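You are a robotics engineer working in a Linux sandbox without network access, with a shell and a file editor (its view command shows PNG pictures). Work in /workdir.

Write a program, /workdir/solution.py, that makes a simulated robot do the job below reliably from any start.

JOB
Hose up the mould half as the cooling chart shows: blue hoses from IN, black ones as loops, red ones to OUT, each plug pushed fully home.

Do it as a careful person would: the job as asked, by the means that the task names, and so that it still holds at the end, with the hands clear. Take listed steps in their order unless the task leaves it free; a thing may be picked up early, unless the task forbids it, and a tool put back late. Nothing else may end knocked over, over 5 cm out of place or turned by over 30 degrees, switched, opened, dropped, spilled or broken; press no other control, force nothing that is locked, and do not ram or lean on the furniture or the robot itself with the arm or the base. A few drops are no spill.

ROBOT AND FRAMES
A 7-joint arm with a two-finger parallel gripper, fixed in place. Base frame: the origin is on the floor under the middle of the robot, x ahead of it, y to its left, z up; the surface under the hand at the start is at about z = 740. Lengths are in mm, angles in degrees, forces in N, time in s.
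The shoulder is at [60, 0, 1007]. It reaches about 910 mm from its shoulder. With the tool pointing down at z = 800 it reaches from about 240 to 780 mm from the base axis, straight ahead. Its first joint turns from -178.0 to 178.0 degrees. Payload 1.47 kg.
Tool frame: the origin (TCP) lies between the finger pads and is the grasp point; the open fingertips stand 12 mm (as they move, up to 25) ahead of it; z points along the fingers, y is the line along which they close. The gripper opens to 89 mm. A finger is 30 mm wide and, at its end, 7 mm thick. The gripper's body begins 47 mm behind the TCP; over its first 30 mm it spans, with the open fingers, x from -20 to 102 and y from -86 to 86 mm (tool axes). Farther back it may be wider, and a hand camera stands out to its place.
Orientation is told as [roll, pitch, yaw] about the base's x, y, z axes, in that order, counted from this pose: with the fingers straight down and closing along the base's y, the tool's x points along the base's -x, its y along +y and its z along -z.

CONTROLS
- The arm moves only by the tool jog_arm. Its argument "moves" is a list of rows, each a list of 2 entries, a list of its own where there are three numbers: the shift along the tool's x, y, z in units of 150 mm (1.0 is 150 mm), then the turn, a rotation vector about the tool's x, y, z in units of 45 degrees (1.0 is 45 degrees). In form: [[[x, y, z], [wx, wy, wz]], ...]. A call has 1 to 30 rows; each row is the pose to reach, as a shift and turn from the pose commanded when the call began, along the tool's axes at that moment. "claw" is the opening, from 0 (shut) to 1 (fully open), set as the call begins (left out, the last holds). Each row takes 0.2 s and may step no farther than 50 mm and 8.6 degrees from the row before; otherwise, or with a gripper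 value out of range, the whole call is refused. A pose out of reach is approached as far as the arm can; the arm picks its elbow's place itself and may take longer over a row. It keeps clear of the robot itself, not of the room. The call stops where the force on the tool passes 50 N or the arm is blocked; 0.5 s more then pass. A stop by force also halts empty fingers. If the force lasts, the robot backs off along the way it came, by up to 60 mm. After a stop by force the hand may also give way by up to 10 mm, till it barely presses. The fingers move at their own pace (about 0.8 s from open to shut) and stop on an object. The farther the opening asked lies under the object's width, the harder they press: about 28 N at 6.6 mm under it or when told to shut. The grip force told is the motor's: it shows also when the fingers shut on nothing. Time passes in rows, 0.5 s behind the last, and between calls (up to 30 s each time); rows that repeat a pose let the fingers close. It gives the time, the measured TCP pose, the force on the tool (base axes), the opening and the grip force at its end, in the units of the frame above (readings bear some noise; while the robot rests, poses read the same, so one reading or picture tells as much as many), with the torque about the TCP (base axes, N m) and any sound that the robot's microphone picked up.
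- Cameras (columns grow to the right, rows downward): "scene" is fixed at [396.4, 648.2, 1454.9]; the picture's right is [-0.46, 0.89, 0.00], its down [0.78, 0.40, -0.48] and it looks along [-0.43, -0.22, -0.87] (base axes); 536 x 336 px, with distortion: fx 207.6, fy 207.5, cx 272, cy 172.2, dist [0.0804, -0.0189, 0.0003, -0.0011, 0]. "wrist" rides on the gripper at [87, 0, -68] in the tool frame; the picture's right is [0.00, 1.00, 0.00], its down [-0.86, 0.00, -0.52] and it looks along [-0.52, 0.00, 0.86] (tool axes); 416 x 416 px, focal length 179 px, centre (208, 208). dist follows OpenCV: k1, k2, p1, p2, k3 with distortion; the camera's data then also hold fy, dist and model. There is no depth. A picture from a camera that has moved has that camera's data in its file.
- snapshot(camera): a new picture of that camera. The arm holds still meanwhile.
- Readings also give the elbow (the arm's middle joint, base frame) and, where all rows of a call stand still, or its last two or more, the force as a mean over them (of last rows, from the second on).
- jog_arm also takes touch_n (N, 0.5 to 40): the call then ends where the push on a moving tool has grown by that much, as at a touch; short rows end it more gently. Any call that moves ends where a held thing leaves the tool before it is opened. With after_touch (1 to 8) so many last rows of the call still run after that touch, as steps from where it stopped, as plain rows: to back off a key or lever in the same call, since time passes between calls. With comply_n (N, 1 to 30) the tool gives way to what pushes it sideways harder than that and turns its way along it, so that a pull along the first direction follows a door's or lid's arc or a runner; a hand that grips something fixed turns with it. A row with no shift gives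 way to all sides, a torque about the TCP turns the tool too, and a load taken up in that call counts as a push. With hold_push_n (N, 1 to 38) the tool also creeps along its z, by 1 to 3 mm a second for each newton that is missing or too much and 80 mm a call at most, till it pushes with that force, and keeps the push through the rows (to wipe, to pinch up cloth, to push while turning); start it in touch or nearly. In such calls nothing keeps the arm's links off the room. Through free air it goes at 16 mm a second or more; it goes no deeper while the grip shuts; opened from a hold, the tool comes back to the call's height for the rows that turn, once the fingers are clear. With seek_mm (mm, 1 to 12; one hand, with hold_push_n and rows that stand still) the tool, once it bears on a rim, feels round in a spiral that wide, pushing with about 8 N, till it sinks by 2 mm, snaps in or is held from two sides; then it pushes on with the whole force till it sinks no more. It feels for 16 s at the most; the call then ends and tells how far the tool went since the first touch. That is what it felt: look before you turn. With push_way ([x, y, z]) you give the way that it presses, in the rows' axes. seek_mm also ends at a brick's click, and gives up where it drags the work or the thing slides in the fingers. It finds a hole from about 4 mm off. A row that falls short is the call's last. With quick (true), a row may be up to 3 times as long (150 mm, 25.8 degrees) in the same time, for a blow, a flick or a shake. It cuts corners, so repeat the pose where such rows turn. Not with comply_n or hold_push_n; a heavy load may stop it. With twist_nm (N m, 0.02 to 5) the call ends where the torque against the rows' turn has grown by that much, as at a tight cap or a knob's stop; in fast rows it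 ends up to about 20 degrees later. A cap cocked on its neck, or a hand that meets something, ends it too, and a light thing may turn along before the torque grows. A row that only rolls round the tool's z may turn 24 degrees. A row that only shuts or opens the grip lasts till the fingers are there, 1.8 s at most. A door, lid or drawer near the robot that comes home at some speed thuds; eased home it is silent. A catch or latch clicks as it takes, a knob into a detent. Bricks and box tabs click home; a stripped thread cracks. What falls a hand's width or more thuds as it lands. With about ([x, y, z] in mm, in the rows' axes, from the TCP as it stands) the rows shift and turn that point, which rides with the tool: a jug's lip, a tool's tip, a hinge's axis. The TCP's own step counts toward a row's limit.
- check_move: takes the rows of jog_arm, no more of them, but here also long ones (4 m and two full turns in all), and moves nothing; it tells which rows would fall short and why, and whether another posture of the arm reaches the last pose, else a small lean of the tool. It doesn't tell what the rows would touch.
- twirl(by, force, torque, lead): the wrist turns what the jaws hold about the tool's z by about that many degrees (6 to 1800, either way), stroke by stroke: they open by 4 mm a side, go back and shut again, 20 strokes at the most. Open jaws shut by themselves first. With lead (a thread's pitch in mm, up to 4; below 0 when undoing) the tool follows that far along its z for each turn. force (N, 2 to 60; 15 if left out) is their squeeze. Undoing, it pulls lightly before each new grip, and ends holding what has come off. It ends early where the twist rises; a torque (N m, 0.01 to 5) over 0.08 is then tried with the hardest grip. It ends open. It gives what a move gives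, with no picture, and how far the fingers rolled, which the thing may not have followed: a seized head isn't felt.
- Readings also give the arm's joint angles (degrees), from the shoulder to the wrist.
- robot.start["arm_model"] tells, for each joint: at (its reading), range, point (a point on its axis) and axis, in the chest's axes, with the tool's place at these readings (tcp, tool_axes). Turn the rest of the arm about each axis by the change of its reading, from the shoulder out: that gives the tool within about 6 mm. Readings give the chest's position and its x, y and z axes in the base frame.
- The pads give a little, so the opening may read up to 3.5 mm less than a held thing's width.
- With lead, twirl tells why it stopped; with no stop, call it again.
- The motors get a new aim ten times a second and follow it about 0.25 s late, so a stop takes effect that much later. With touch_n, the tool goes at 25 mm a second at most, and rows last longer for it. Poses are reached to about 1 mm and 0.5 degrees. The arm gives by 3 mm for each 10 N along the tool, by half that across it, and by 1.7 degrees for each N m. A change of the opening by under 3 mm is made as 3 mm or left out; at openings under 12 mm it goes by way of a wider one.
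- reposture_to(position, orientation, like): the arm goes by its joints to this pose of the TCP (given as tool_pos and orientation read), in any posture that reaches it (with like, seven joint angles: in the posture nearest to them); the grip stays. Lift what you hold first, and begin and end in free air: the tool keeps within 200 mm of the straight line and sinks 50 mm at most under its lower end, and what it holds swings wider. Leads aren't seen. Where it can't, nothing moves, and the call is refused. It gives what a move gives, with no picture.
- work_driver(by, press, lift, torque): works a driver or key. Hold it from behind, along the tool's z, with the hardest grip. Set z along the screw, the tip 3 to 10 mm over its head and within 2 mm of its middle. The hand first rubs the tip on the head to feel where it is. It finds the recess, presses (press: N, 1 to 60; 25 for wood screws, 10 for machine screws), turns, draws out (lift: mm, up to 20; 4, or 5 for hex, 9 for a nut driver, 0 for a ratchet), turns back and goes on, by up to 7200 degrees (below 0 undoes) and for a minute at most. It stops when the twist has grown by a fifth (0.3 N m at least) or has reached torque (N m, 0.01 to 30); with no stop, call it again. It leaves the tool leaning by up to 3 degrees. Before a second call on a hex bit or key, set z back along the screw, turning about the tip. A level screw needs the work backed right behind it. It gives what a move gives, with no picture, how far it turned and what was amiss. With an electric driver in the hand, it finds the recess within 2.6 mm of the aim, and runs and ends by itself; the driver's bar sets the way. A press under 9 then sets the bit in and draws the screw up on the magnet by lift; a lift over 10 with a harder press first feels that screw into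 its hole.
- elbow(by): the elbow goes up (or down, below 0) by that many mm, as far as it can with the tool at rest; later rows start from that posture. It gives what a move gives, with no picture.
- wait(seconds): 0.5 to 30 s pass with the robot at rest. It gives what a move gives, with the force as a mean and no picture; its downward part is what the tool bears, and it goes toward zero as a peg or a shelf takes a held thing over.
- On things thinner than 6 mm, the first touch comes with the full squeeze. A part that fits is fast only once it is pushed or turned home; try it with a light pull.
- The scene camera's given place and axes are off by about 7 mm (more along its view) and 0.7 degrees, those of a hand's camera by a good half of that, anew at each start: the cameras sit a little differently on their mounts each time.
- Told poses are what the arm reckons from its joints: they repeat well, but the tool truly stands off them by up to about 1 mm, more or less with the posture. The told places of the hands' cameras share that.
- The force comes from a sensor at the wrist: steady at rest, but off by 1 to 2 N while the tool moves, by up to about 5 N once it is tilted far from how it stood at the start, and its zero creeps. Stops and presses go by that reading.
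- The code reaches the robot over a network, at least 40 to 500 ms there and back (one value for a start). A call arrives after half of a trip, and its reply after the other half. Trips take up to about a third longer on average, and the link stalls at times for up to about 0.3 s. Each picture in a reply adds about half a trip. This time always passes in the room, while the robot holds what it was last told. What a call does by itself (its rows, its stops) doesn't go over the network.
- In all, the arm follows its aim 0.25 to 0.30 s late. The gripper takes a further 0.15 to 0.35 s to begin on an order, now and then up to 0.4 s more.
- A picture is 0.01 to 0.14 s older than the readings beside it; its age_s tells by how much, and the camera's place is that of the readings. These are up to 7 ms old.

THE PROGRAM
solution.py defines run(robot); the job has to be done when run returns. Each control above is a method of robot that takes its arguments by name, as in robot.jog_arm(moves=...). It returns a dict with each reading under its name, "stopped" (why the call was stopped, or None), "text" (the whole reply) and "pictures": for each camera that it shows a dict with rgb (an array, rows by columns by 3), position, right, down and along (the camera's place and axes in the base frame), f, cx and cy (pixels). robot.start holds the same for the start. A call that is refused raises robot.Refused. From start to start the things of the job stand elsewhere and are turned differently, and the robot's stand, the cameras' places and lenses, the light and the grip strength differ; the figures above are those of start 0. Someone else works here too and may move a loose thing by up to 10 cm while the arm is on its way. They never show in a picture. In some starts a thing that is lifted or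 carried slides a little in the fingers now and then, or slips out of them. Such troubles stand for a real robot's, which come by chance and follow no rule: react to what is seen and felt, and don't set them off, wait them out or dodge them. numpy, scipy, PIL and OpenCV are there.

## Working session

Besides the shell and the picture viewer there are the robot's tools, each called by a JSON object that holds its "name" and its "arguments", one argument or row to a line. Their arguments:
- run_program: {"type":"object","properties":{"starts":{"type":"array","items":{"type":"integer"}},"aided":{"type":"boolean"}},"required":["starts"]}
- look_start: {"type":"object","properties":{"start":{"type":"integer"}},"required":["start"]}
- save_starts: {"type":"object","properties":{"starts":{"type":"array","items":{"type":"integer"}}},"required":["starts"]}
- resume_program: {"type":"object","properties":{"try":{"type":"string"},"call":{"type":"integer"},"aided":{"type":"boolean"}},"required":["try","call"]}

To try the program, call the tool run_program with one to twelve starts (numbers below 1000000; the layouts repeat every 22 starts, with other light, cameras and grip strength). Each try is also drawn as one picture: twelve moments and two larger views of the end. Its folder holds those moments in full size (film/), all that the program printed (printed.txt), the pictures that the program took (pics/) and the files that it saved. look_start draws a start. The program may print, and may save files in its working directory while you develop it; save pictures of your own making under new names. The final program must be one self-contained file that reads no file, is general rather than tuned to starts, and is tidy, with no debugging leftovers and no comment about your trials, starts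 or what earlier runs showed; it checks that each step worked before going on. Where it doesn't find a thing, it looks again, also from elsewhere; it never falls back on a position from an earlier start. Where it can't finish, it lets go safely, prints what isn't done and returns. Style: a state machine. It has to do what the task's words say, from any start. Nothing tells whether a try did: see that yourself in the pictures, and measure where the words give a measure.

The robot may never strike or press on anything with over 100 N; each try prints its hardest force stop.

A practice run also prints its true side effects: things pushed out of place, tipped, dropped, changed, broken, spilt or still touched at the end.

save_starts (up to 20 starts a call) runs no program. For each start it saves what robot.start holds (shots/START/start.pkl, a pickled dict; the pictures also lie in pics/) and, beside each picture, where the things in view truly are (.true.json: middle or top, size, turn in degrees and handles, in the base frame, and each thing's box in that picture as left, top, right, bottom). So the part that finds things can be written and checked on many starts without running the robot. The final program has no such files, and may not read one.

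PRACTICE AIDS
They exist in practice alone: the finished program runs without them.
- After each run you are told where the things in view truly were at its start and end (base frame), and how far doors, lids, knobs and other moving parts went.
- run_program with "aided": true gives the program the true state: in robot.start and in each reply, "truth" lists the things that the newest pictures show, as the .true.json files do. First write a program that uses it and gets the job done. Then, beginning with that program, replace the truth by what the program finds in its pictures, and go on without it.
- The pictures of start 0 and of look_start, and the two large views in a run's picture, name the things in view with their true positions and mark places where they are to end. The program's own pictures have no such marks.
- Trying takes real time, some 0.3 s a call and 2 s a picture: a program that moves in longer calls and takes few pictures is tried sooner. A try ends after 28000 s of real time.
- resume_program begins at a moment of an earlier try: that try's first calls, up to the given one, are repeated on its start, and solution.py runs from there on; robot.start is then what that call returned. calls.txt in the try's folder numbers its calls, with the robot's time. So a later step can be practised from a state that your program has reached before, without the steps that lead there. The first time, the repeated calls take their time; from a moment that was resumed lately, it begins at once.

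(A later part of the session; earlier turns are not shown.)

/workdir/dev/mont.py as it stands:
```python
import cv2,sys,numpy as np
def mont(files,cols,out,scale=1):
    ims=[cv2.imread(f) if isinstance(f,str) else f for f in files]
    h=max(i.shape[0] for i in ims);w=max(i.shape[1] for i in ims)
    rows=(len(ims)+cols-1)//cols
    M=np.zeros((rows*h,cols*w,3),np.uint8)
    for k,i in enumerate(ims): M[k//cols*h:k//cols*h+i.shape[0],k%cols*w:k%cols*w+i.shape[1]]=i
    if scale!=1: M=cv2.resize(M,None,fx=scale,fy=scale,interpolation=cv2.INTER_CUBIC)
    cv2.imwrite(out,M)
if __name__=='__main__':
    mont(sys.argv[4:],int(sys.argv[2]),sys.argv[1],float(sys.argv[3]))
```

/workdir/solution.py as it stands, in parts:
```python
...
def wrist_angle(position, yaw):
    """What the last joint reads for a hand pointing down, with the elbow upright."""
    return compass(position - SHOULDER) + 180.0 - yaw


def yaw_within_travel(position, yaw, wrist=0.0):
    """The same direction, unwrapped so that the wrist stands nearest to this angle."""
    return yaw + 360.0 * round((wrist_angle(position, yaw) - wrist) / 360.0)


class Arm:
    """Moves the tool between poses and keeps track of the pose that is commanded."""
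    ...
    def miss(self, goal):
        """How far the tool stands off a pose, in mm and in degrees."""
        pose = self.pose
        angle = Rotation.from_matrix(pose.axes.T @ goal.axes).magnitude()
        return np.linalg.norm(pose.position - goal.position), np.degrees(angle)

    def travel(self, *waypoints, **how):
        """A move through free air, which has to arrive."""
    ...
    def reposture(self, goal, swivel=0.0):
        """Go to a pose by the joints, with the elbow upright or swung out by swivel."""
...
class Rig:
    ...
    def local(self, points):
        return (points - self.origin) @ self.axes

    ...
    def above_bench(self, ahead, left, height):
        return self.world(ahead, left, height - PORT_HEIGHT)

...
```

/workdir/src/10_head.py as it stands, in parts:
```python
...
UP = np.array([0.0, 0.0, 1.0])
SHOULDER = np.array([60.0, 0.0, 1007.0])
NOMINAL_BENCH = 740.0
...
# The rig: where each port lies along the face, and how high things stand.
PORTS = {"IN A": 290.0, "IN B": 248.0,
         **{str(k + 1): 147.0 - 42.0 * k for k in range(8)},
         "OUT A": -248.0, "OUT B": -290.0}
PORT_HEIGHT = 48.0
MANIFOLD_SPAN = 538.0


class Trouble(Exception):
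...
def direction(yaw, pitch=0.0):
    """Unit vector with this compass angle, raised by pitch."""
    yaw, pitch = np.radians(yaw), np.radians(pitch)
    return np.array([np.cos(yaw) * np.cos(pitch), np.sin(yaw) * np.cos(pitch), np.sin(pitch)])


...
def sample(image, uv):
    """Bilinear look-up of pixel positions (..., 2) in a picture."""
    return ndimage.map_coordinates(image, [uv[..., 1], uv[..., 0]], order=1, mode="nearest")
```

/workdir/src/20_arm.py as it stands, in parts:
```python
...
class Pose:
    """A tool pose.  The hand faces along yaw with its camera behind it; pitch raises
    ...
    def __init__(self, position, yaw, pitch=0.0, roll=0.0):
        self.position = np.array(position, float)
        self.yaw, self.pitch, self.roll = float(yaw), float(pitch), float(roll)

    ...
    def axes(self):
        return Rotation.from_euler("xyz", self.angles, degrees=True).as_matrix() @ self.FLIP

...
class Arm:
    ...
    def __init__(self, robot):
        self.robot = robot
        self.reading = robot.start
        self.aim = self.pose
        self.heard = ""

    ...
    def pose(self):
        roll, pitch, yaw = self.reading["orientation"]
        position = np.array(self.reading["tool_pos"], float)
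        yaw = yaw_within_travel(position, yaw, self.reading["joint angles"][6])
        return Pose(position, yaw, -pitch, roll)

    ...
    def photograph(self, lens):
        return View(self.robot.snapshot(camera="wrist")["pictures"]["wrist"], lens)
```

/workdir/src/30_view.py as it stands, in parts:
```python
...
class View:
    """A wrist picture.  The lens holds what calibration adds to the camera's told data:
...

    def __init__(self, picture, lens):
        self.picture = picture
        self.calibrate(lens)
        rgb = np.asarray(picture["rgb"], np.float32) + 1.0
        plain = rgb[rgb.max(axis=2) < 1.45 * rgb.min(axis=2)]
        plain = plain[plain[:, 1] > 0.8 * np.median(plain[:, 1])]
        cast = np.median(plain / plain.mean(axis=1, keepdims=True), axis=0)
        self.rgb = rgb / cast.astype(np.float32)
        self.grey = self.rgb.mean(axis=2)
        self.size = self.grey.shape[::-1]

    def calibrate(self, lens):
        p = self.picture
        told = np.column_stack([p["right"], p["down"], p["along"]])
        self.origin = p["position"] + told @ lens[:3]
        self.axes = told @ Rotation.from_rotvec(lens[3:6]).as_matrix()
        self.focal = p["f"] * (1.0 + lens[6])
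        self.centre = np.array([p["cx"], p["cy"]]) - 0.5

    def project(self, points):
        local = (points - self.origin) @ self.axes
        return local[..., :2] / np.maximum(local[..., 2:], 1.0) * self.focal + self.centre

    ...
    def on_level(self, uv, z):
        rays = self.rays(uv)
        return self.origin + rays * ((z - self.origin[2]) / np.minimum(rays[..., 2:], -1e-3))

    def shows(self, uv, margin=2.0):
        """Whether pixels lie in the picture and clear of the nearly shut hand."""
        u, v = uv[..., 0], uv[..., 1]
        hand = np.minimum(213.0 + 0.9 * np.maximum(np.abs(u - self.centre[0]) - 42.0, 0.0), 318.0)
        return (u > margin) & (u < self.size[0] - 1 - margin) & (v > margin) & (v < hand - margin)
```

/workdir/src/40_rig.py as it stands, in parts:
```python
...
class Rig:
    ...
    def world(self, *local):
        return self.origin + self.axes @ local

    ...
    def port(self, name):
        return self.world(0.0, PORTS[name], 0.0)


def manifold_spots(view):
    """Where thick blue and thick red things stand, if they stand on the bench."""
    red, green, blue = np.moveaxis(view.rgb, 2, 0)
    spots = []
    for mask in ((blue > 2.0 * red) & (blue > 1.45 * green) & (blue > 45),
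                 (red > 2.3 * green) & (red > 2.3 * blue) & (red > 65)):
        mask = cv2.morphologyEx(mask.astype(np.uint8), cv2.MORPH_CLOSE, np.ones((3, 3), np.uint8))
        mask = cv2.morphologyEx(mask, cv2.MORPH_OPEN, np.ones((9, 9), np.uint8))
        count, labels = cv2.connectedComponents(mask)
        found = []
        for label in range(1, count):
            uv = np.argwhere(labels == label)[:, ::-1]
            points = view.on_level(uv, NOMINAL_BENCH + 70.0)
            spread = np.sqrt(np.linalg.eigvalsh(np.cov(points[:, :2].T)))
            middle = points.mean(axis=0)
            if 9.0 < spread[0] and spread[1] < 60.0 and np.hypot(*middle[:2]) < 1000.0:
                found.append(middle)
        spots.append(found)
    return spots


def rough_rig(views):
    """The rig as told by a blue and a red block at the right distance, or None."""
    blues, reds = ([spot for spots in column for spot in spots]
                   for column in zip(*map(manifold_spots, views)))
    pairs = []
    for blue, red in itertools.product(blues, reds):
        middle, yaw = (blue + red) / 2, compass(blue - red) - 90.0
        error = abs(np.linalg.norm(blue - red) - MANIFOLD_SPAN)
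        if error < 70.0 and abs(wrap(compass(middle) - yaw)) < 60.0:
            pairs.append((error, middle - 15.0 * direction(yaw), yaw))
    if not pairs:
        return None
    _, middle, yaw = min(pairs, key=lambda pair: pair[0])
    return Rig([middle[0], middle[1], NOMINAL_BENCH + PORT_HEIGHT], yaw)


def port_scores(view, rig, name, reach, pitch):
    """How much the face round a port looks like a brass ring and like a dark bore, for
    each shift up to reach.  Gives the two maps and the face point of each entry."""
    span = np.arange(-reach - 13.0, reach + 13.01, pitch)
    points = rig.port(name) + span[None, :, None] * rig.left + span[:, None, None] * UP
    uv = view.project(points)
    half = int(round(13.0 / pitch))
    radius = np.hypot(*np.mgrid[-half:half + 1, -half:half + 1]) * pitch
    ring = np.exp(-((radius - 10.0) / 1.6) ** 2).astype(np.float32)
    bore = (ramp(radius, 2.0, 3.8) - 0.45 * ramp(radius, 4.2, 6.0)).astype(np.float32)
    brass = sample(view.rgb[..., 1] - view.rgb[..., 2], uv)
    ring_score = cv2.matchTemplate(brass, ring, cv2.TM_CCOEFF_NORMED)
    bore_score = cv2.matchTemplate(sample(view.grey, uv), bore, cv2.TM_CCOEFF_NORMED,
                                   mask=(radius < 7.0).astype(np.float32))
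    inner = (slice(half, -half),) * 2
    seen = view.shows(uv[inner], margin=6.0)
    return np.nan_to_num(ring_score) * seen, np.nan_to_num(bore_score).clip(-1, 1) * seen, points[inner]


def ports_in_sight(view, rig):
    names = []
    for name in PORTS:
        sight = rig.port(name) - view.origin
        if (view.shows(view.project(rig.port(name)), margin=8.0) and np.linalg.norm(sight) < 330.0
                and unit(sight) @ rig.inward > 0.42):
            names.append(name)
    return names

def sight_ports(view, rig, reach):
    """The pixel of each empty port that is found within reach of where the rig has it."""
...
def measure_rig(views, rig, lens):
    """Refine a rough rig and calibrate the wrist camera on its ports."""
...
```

{"name": "run_program", "arguments": {
  "starts": [0,20],
  "aided": true
}}

```text
start 0: the program ran to its end; ended at 53 s after 34 calls; force stops 0; side effects: none; picture: runs/009_start0/film.png
truly, at the start (base frame, mm): blue hose middle [366.0, 540.0, 744.0]; blue hose plug middle [253.0, 679.0, 748.0], turned 36.0 degrees; blue hose plug middle [480.0, 400.0, 748.0], turned 21.0 degrees; blue hose middle [294.0, 582.0, 744.0]; blue hose plug middle [168.0, 710.0, 748.0], turned 43.0 degrees; blue hose plug middle [421.0, 454.0, 748.0], turned -134.0 degrees; black hose middle [333.0, 460.0, 744.0]; black hose plug middle [248.0, 582.0, 748.0], turned -135.0 degrees; black hose plug middle [404.0, 328.0, 748.0], turned 24.0 degrees; black hose middle [541.0, 129.0, 744.0]; black hose plug middle [428.0, 228.0, 748.0], turned 47.0 degrees; black hose plug middle [653.0, 30.0, 748.0], turned -126.0 degrees; red hose middle [537.0, 245.0, 744.0]; red hose plug middle [417.0, 379.0, 748.0], turned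 39.0 degrees; red hose plug middle [657.0, 111.0, 748.0], turned 37.0 degrees; red hose middle [700.0, 193.0, 744.0]
truly, at the end (base frame, mm): blue hose middle [366.0, 540.0, 744.0]; blue hose plug middle [253.0, 679.0, 748.0], turned 36.0 degrees; blue hose plug middle [480.0, 400.0, 748.0], turned 21.0 degrees; blue hose middle [294.0, 582.0, 744.0]; blue hose plug middle [168.0, 710.0, 748.0], turned 43.0 degrees; blue hose plug middle [421.0, 454.0, 748.0], turned -134.0 degrees; black hose middle [333.0, 460.0, 744.0]; black hose plug middle [248.0, 582.0, 748.0], turned -135.0 degrees; black hose plug middle [404.0, 328.0, 748.0], turned 24.0 degrees; black hose middle [541.0, 129.0, 744.0]; black hose plug middle [428.0, 228.0, 748.0], turned 47.0 degrees; black hose plug middle [653.0, 30.0, 748.0], turned -126.0 degrees; red hose middle [537.0, 245.0, 744.0]; red hose plug middle [417.0, 379.0, 748.0], turned 39.0 degrees; red hose plug middle [657.0, 111.0, 748.0], turned 37.0 degrees; red hose middle [700.0, 193.0, 744.0]
rep True [50.7, -29.8, -15.0, 122.2, -7.3, 86.6, -152.0]
rough 1 [517.17043944 385.64430848 788.        ] 42.47768482751141
too few ports were seen

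start 20: the program ran to its end; ended at 57 s after 34 calls; force stops 0; side effects: none; picture: runs/009_start20/film.png
truly, at the start (base frame, mm): blue hose middle [499.0, 90.0, 747.0]; blue hose plug middle [468.0, 265.0, 748.0], turned -147.0 degrees; blue hose plug middle [495.0, -89.0, 748.0], turned -9.0 degrees; blue hose middle [476.0, 122.0, 744.0]; blue hose plug middle [531.0, 293.0, 748.0], turned -21.0 degrees; blue hose plug middle [424.0, -50.0, 748.0], turned 168.0 degrees; black hose middle [401.0, 254.0, 744.0]; black hose plug middle [407.0, 404.0, 748.0], turned -4.0 degrees; black hose plug middle [394.0, 105.0, 748.0], turned -177.0 degrees; black hose middle [319.0, -213.0, 750.0]; black hose plug middle [344.0, -66.0, 748.0], turned -14.0 degrees; black hose plug middle [300.0, -362.0, 748.0], turned 177.0 degrees; red hose middle [352.0, -220.0, 745.0]; red hose plug middle [291.0, -51.0, 748.0], turned 20.0 degrees; red hose plug middle [392.0, -395.0, 748.0], turned -169.0 degrees; red hose middle [456.0, -374.0, 744.0]
truly, at the end (base frame, mm): blue hose middle [499.0, 90.0, 747.0]; blue hose plug middle [468.0, 265.0, 748.0], turned -147.0 degrees; blue hose plug middle [495.0, -89.0, 748.0], turned -9.0 degrees; blue hose middle [476.0, 122.0, 744.0]; blue hose plug middle [531.0, 293.0, 748.0], turned -21.0 degrees; blue hose plug middle [424.0, -50.0, 748.0], turned 168.0 degrees; black hose middle [401.0, 254.0, 744.0]; black hose plug middle [407.0, 404.0, 748.0], turned -4.0 degrees; black hose plug middle [394.0, 105.0, 748.0], turned -177.0 degrees; black hose middle [319.0, -213.0, 750.0]; black hose plug middle [344.0, -66.0, 748.0], turned -14.0 degrees; red hose middle [352.0, -220.0, 745.0];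 red hose plug middle [291.0, -51.0, 748.0], turned 20.0 degrees; red hose plug middle [492.0, -198.0, 748.0], turned -14.0 degrees
rep True [50.8, -29.8, -15.1, 122.1, -7.5, 86.7, -151.9]
rough 1 [525.225941   -76.31551507 788.        ] 0.3045606046372171
rig [525.4 -84.8 790.3] -0.03 [-1.5144e+00  3.0378e+00  4.0133e+00  4.8000e-03  3.1000e-03  5.8000e-03
  2.5000e-03]
```

```bash
cd /workdir; ls runs
```

```text
002_start1
004_start0
005_start0
006_start0
007_start0
008_start0
009_start0
009_start20
```

```bash
cd /workdir; cat > dev/lib.py <<'E'
import glob,pickle,sys,cv2,numpy as np
sys.path.insert(0,'/workdir/dev')
from mont import mont
_src=''.join(open(f).read() for f in sorted(glob.glob('/workdir/src/*.py')))
open('/tmp/sol_all.py','w').write(_src)
exec(compile(_src,'/tmp/sol_all.py','exec'),globals())
def load(d): return pickle.load(open(d+'/rec.pkl','rb'))
def im(r): return cv2.cvtColor(np.array(r['pic']['rgb']),cv2.COLOR_RGB2BGR)
E
python3 - <<'E'
import sys; sys.path.insert(0,'dev')
from lib import *
R=load('runs/009_start0'); mont([im(r) for r in R],5,'dev/a.png',0.8)
for r in R: print(r['tag'],r['q'])
E
```

```text
find [50.6, -29.8, -15.1, 122.2, -7.3, 86.6, -152.1]
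find [29.3, -34.7, -30.8, 121.2, -17.1, 89.7, -141.7]
cal [30.4, -2.2, 33.7, 142.3, -81.2, 12.6, -81.3]
cal [38.3, 20.4, 36.4, 115.2, -48.7, 50.1, -77.7]
cal [-50.3, 26.3, 86.0, 142.9, -73.6, 9.3, -109.5]
cal [-16.9, 25.3, 61.9, 119.1, -59.8, 59.5, -86.0]
cal [5.8, 15.4, 35.7, 122.0, 25.4, 43.8, 102.5]
cal [-44.4, -4.2, 74.1, 149.1, -21.2, -3.5, 175.3]
cal [-47.1, 39.6, 63.4, 111.2, -15.9, 42.2, 116.0]
cal [-76.5, 25.0, 85.3, 145.7, 4.3, -0.1, 134.3]
survey [-45.4, 22.3, 59.4, 99.6, -20.6, 70.1, 156.9]
survey [-47.1, -13.6, 68.9, 121.2, 13.7, 64.6, 152.8]
chart [-2.1, -31.1, 37.7, 146.1, 90.2, 29.0, 92.8]
survey [14.5, -8.4, 36.3, 123.9, 5.3, 63.0, -169.5]
survey [29.2, 11.1, 49.5, 107.5, -9.1, 65.7, -140.5]
```

View /workdir/dev/a.png

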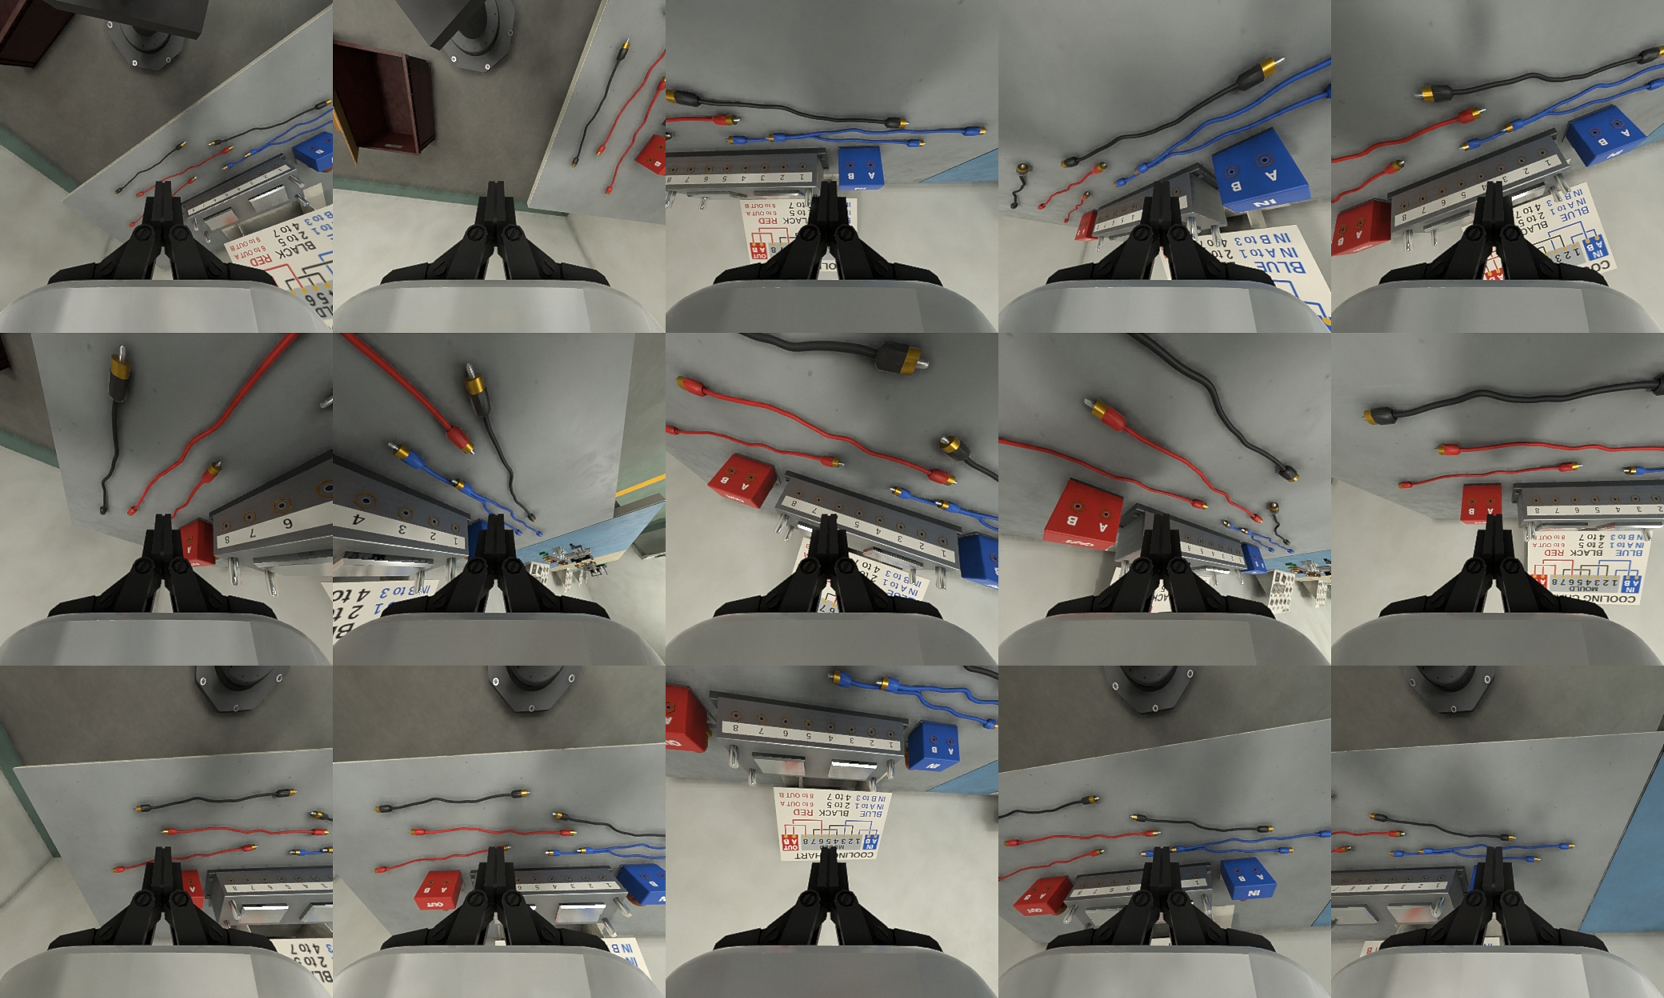

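```bash
cd /workdir; cat > src/25_hand.py <<'E'


def fingertip_reach(opening):
    """How far the fingertips stand ahead of the TCP; they ride on 55 mm links."""
    return np.sqrt(55.0 ** 2 - (opening / 2 - 9.0) ** 2) - 30.0


def hand_parts(opening):
    """The corners of the hand's convex parts in tool axes: both fingertips, then the
    fingers' roots and links, the body and the camera."""
    gap, tip = opening / 2, fingertip_reach(opening)
    outlines = [(15.5, [(gap, tip), (gap + 7, tip), (gap + 13, tip - 37), (gap, tip - 37)]),
                (13.0, [(gap + 2, tip - 35), (gap + 17, tip - 35), (gap + 35, tip - 60),
                        (gap + 2, tip - 52)]),
                (14.0, [(gap + 2, tip - 46), (gap + 35, tip - 58), (gap / 1.6 + 56, tip / 2 - 72),
                        (60, -95), (10, -76)])]
    parts = [np.array([(x, side * y, z) for y, z in outline for x in (-half, half)])
             for half, outline in outlines for side in (-1, 1)]
    for layers in (((-20, 20, 42, -47), (-40, 40, 55, -110)), ((70, 103, 23, -54), (70, 103, 23, -90))):
        parts.append(np.array([(x, y, z) for back, front, half, z in layers
                               for x in (back, front) for y in (-half, half)], float))
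    return parts
E
python3 - <<'E'
import sys; sys.path.insert(0,'dev')
from lib import *
x=pickle.load(open('dev/ba0.pkl','rb'))[0][:7]
L=[]
for f,w in (('runs/004_start0/v2.pkl',88.8),('runs/005_start0/f30.pkl',30),('runs/006_start0/g4.pkl',16.8)):
    d=pickle.load(open(f,'rb'));v=View(d['pic'],x);o=d['orientation'];P=Pose(d['tool_pos'],o[2],-o[1],o[0])
    I=cv2.resize(im(d),None,fx=1.3,fy=1.3);I=(255*(I/255.)**.6).astype(np.uint8)
    for p in hand_parts(w)[:-1]:
        uv=(v.project(P.position+p@P.axes.T)+.5)*1.3-.5
        cv2.polylines(I,[cv2.convexHull(uv.clip(-3000,3000).astype(np.int32))],True,(0,255,0),1)
    L.append(I)
mont(L,3,'dev/a.png')
E
```

```text
(no output)
```

View /workdir/dev/a.png

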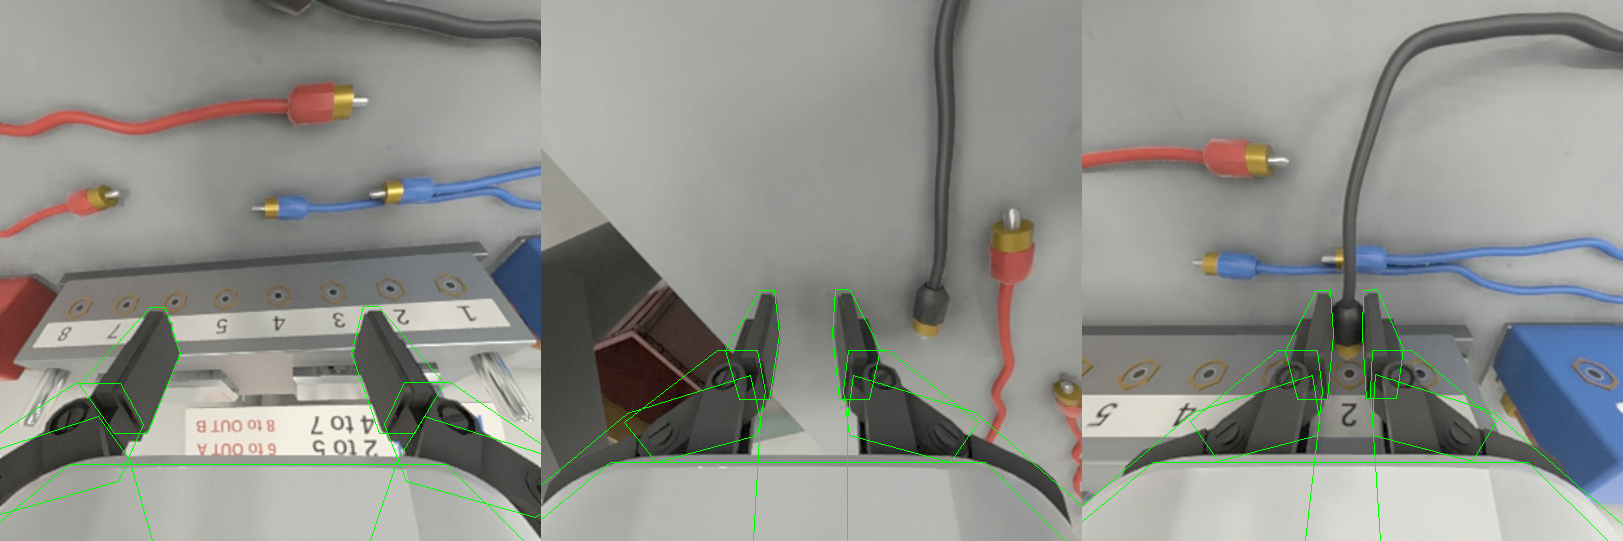

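```bash
cd /workdir; python3 - <<'E'
import re
s=open('src/30_view.py').read()
s=s.replace('''    def __init__(self, picture, lens):
        self.picture = picture
        self.calibrate(lens)
''','''    def __init__(self, picture, lens, pose, opening):
        self.picture, self.pose, self.opening = picture, pose, opening
        self.calibrate(lens)
''')
s=s.replace('''        self.size = self.grey.shape[::-1]
''','''        hand = self.silhouette([pose.position + part @ pose.axes.T
                                for part in hand_parts(opening)[:-1]])
        hand[[0, -1]], hand[:, [0, -1]] = True, True
        self.clearance = ndimage.distance_transform_edt(~hand)
''')
s=s[:s.index('    def shows(')]+'''    def silhouette(self, solids):
        """Mask of convex solids, each given by its corners."""
        mask = np.zeros(self.grey.shape, np.uint8)
        for corners in solids:
            outline = cv2.convexHull((16 * self.project(corners).clip(-4000, 4000)).astype(np.int32))
            cv2.fillConvexPoly(mask, outline, 1, shift=4)
        return mask > 0

    def shows(self, uv, margin=3.0):
        """Whether pixels lie in the picture and clear of the hand."""
        return sample(self.clearance, np.atleast_2d(uv)).reshape(uv.shape[:-1]) > margin
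'''
open('src/30_view.py','w').write(s)
s=open('src/20_arm.py').read()
s=s.replace('''        return View(self.robot.snapshot(camera="wrist")["pictures"]["wrist"], lens)''','''        picture = self.robot.snapshot(camera="wrist")["pictures"]["wrist"]
        return View(picture, lens, self.pose, self.width)''')
open('src/20_arm.py','w').write(s)
s=open('src/40_rig.py').read()
a=s.index('def manifold_spots');b=s.index('def rough_rig')
s=s[:a]+'''def manifold_masks(view):
    """Where the picture shows thick blue things and thick red things."""
    red, green, blue = np.moveaxis(view.rgb, 2, 0)
    masks = []
    for mask in ((blue > 1.9 * red) & (blue > 1.4 * green) & (blue > 35),
                 (red > 2.1 * green) & (red > 2.1 * blue) & (red > 45)):
        mask = cv2.morphologyEx(mask.astype(np.uint8), cv2.MORPH_CLOSE, np.ones((3, 3), np.uint8))
        mask = ndimage.binary_fill_holes(mask).astype(np.uint8)
        masks.append(cv2.morphologyEx(mask, cv2.MORPH_OPEN, np.ones((9, 9), np.uint8)))
    return masks


def manifold_spots(view):
    """For blue and for red, where blocks of a manifold's size stand on the bench."""
    spots = []
    for mask in manifold_masks(view):
        count, labels = cv2.connectedComponents(mask)
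        found = []
        for label in range(1, count):
            points = view.on_level(np.argwhere(labels == label)[:, ::-1], NOMINAL_BENCH + 65.0)
            spread = np.sqrt(np.abs(np.linalg.eigvalsh(np.cov(points[:, :2].T))))
            middle = points.mean(axis=0)
            if 9.0 < spread[0] and spread[1] < 60.0 and np.hypot(*middle[:2]) < 1000.0:
                found.append(middle)
        spots.append(found)
    return spots


'''+s[b:]
s=s.replace('''    return Rig([middle[0], middle[1], NOMINAL_BENCH + PORT_HEIGHT], yaw)
''','''    return Rig([middle[0], middle[1], NOMINAL_BENCH + PORT_HEIGHT], yaw)


def match_manifolds(views, rig):
    """Shift a rough rig till its manifolds cover the blue and the red blocks in the
    pictures.  Gives the rig and the share by which the worse of the two overlaps."""
    masks = [[mask > 0 for mask in manifold_masks(view)] for view in views]

    def placed(x):
        return Rig(rig.world(x[0], x[1], 0.0), rig.yaw + x[2] / 5.0)

    def overlaps(x):
        common, drawn = np.zeros(2), np.ones(2)
        for view, pair in zip(views, masks):
            for k, block in enumerate(placed(x).manifolds()):
                outline = view.silhouette([block]) & (view.clearance > 6.0)
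                common[k] += np.count_nonzero(outline & pair[k])
                drawn[k] += np.count_nonzero(outline)
        return common / drawn

    x = np.zeros(3)
    for stride in (16.0, 8.0, 4.0, 2.0):
        for _ in range(6):
            trials = [x] + [x + sign * stride * axis for axis in np.eye(3) for sign in (-1, 1)]
            best = int(np.argmax([overlaps(trial).sum() for trial in trials]))
            x = trials[best]
            if best == 0:
                break
    return placed(x), overlaps(x).min()
''')
s=s.replace('''        return self.world(0.0, PORTS[name], 0.0)
''','''        return self.world(0.0, PORTS[name], 0.0)

    def manifolds(self):
        """The corners of the IN block and of the OUT block."""
        corners = np.array(list(itertools.product(*zip(*MANIFOLD))))
        return [self.origin + (corners * [1, side, 1]) @ self.axes.T for side in (1, -1)]
''')
open('src/40_rig.py','w').write(s)
s=open('src/10_head.py').read()
s=s.replace("MANIFOLD_SPAN = 538.0\n","MANIFOLD_SPAN = 538.0\nMANIFOLD = ((0.0, 224.0, -40.0), (50.0, 314.0, 44.0))\n")
open('src/10_head.py','w').write(s)
E
cat >> dev/lib.py <<'E'
def mkview(r,lens=np.zeros(7)):
    p,o=r['pose'];return View(r['pic'],lens,Pose(p,o[2],-o[1],o[0]),r['width'])
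E
python3 - <<'E'
import sys,time; sys.path.insert(0,'dev')
from lib import *
import lib
for d in ('runs/009_start0','runs/009_start20'):
    R=load(d);V=[mkview(r) for r in R if r['tag']=='find']
    rig=rough_rig(V);print(rig.origin,rig.yaw)
    for D in (40,50,60,70):
        lib.MANIFOLD=((0,224,-40),(D,314,44))
        t=time.time();r2,ov=match_manifolds([mkview(R[13]),mkview(R[11])],rig);print(D,r2.origin.round(1),round(r2.yaw,2),ov,time.time()-t)
    V=[mkview(r) for r in R if r['tag']=='cal']
    r2,lens=measure_rig(V,r2,np.zeros(7));print(r2.origin,r2.yaw,lens.round(4))
    S=[sight_ports(v,r2,4) for v in V];print([(len(s),len(ports_in_sight(v,r2))) for s,v in zip(S,V)])
    for s,v in zip(S,V): print({k:(v.project(r2.port(k))-uv).round(1).tolist() for k,uv in s.items()})
E
```

```text
[522.42142799 390.03182797 788.        ] 42.92522312544648
40 [534.8 417.9 788. ] 45.33 0.9393676916414032 0.11191248893737793
50 [533.3 416.5 788. ] 45.73 0.8796445880452343 0.11681699752807617
60 [531.9 418.  788. ] 45.33 0.8253068932955618 0.10712456703186035
70 [531.9 418.  788. ] 45.33 0.7813678858454978 0.1081695556640625
[536.15137258 417.05174955 787.93574222] 45.037968835539324 [ 4.0266e+00  2.9248e+00 -6.4600e-02 -2.0000e-04 -3.1000e-03  5.2000e-03
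  8.0000e-04]
[(2, 4), (2, 3), (8, 8), (3, 3), (4, 4), (6, 6), (2, 2), (3, 3)]
{'1': [-0.2, -0.1], '2': [-0.3, -0.0]}
{'IN A': [-0.8, 0.4], 'IN B': [-0.6, 0.3]}
{'IN B': [-0.1, 0.2], '1': [0.4, -0.1], '2': [0.4, -0.2], '3': [0.3, -0.1], '4': [0.2, -0.1], '5': [0.2, -0.1], '6': [-0.0, -0.2], '7': [-0.1, -0.0]}
{'6': [0.1, -0.1], '7': [0.2, -0.1], '8': [-0.1, -0.2]}
{'1': [0.1, 0.1], '2': [-0.1, 0.0], '3': [-0.2, -0.1], '4': [-0.5, -0.2]}
{'3': [0.1, 0.0], '4': [0.1, -0.0], '5': [0.1, 0.1], '6': [0.1, -0.1], '7': [-0.0, -0.0], '8': [-0.1, 0.0]}
{'OUT A': [0.8, 0.5], 'OUT B': [0.9, 0.5]}
{'8': [-0.3, 0.0], 'OUT A': [0.2, 0.0], 'OUT B': [-0.0, -0.1]}
[532.36439375 -80.17689434 788.        ] 0.5178878719325866
40 [530.4 -82.2 788. ] 0.52 0.9299674267100977 0.09880995750427246
50 [524.4 -82.2 788. ] 0.52 0.8888275354316215 0.10347104072570801
60 [524.4 -80.2 788. ] -0.28 0.8123955897093218 0.09993290901184082
70 [520.4 -82.3 788. ] 0.52 0.7631043655140041 0.1005711555480957
[525.47444696 -84.78523617 790.05574237] -0.02341724246185295 [-1.4603e+00  2.7883e+00  4.0828e+00  4.5000e-03  3.0000e-03  5.7000e-03
  2.6000e-03]
[(5, 5), (4, 4), (9, 9), (4, 4), (4, 4), (10, 10), (3, 3), (5, 5)]
{'IN A': [-1.0, 0.0], 'IN B': [-1.0, 0.1], '1': [-0.5, 0.2], '2': [-0.5, 0.1], '3': [-0.6, 0.1]}
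{'IN A': [-1.0, 0.6], 'IN B': [-0.8, 0.6], '2': [0.0, 0.2], '3': [-0.1, 0.2]}
{'IN A': [-0.1, -0.3], 'IN B': [-0.3, -0.2], '1': [0.3, -0.3], '2': [0.3, -0.2], '3': [0.1, -0.4], '4': [0.1, -0.1], '5': [0.0, -0.2], '6': [-0.0, -0.1], '7': [-0.0, -0.2]}
{'5': [0.2, -0.0], '6': [0.1, 0.0], '7': [0.2, -0.1], '8': [0.0, -0.2]}
{'1': [0.2, 0.1], '2': [0.0, 0.2], '3': [-0.2, 0.1], '4': [-0.7, -0.1]}
{'1': [-0.0, 0.1], '2': [-0.1, 0.0], '3': [-0.1, -0.1], '4': [-0.2, -0.1], '5': [-0.2, -0.0], '6': [-0.2, -0.2], '7': [-0.2, -0.1], '8': [-0.2, -0.3], 'OUT A': [0.4, -0.1], 'OUT B': [0.6, -0.1]}
{'6': [0.6, 0.3], 'OUT A': [1.1, 0.3], 'OUT B': [1.3, 0.2]}
{'6': [0.4, 0.0], '7': [0.4, 0.1], '8': [0.5, 0.1], 'OUT A': [1.0, -0.1], 'OUT B': [1.1, -0.0]}
```

```bash
cd /workdir; sed -i 's/"IN A": 290.0, "IN B": 248.0/"IN A": 291.0, "IN B": 249.0/; s/"OUT A": -248.0, "OUT B": -290.0/"OUT A": -249.0, "OUT B": -291.0/; s/MANIFOLD_SPAN = 538.0/MANIFOLD_SPAN = 540.0/; s/MANIFOLD = .*/MANIFOLD = ((0.0, 226.0, -40.0), (40.0, 314.0, 44.0))/' src/10_head.py
cat > dev/collect_main.py <<'E'

import pickle
def run(robot):
    arm=Arm(robot); lens=np.zeros(7); rec=[]
    def snap(tag):
        r=robot.snapshot(camera='wrist'); rec.append(dict(tag=tag,pic=dict(r['pictures']['wrist']),truth=r.get('truth'),pose=(arm.reading['tool_pos'],arm.reading['orientation']),q=arm.reading['joint angles'],width=arm.width))
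        return View(r['pictures']['wrist'],lens,arm.pose,arm.width)
    def go(*p,**k):
        try: arm.travel(*p,**k)
        except Trouble as e: print('trouble',e,arm.reading['joint angles'],arm.miss(p[-1]))
    try:
        views=[]; rig=None
        for k,b in enumerate((30,-15,75)):
            p=SHOULDER+400*direction(b)+UP*70
            g=Pose(p,b+360-20,15)
            if k==0: arm.reposture(g)
            else: go(g,swing=True)
            views.append(snap('find')); rig=rough_rig(views)
            if rig: break
        def facing(p,rel,side):
            w=wrist_angle(p,yaw_within_travel(p,rig.yaw+rel,side*180))
            return yaw_within_travel(p,rig.yaw+rel,side*180)+side*max(0,side*w-160)
        def visit(tag,*L):
            V=[]
            for (a,l,h,rel,pitch,roll,side) in L:
                p=rig.above_bench(a,l,h); go(Pose(p,facing(p,rel,side),pitch,roll))
                if tag: V.append(snap(tag))
            return V
        V=visit('survey',(-190,-280,240,0,0,0,-1),(-170,0,240,0,0,0,-1),(-190,280,240,0,0,0,-1))
        rig,ov=match_manifolds(V,rig)
        visit('chart',(-50,80,330,0,40,0,-1))
        views=visit('cal',(-130,200,130,-10,30,0,-1),(-70,250,110,-10,0,0,-1),(-100,100,130,-35,20,25,-1),(-80,0,120,-25,0,-20,-1))
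        visit(None,(-160,0,160,0,0,0,-1),(-160,0,160,0,0,0,1))
        views+=visit('cal',(-80,0,120,25,0,20,1),(-100,-100,130,35,20,-25,1),(-70,-250,110,10,0,0,1),(-130,-200,130,10,30,0,1))
        try:
            r0=rig;rig,lens=measure_rig(views,rig,lens); print('rig',k,round(ov,2),r0.local(rig.origin).round(1),rig.origin.round(1),round(rig.yaw,2),lens.round(4))
        except Trouble as e: print(e)
        visit('survey',(-190,-280,240,0,0,0,1),(-170,0,240,0,0,0,1),(-190,280,240,0,0,0,1))
    finally:
        pickle.dump(rec,open('rec.pkl','wb'))
E
cat src/[1-4]*.py dev/collect_main.py > solution.py
```

```text
(no output)
```

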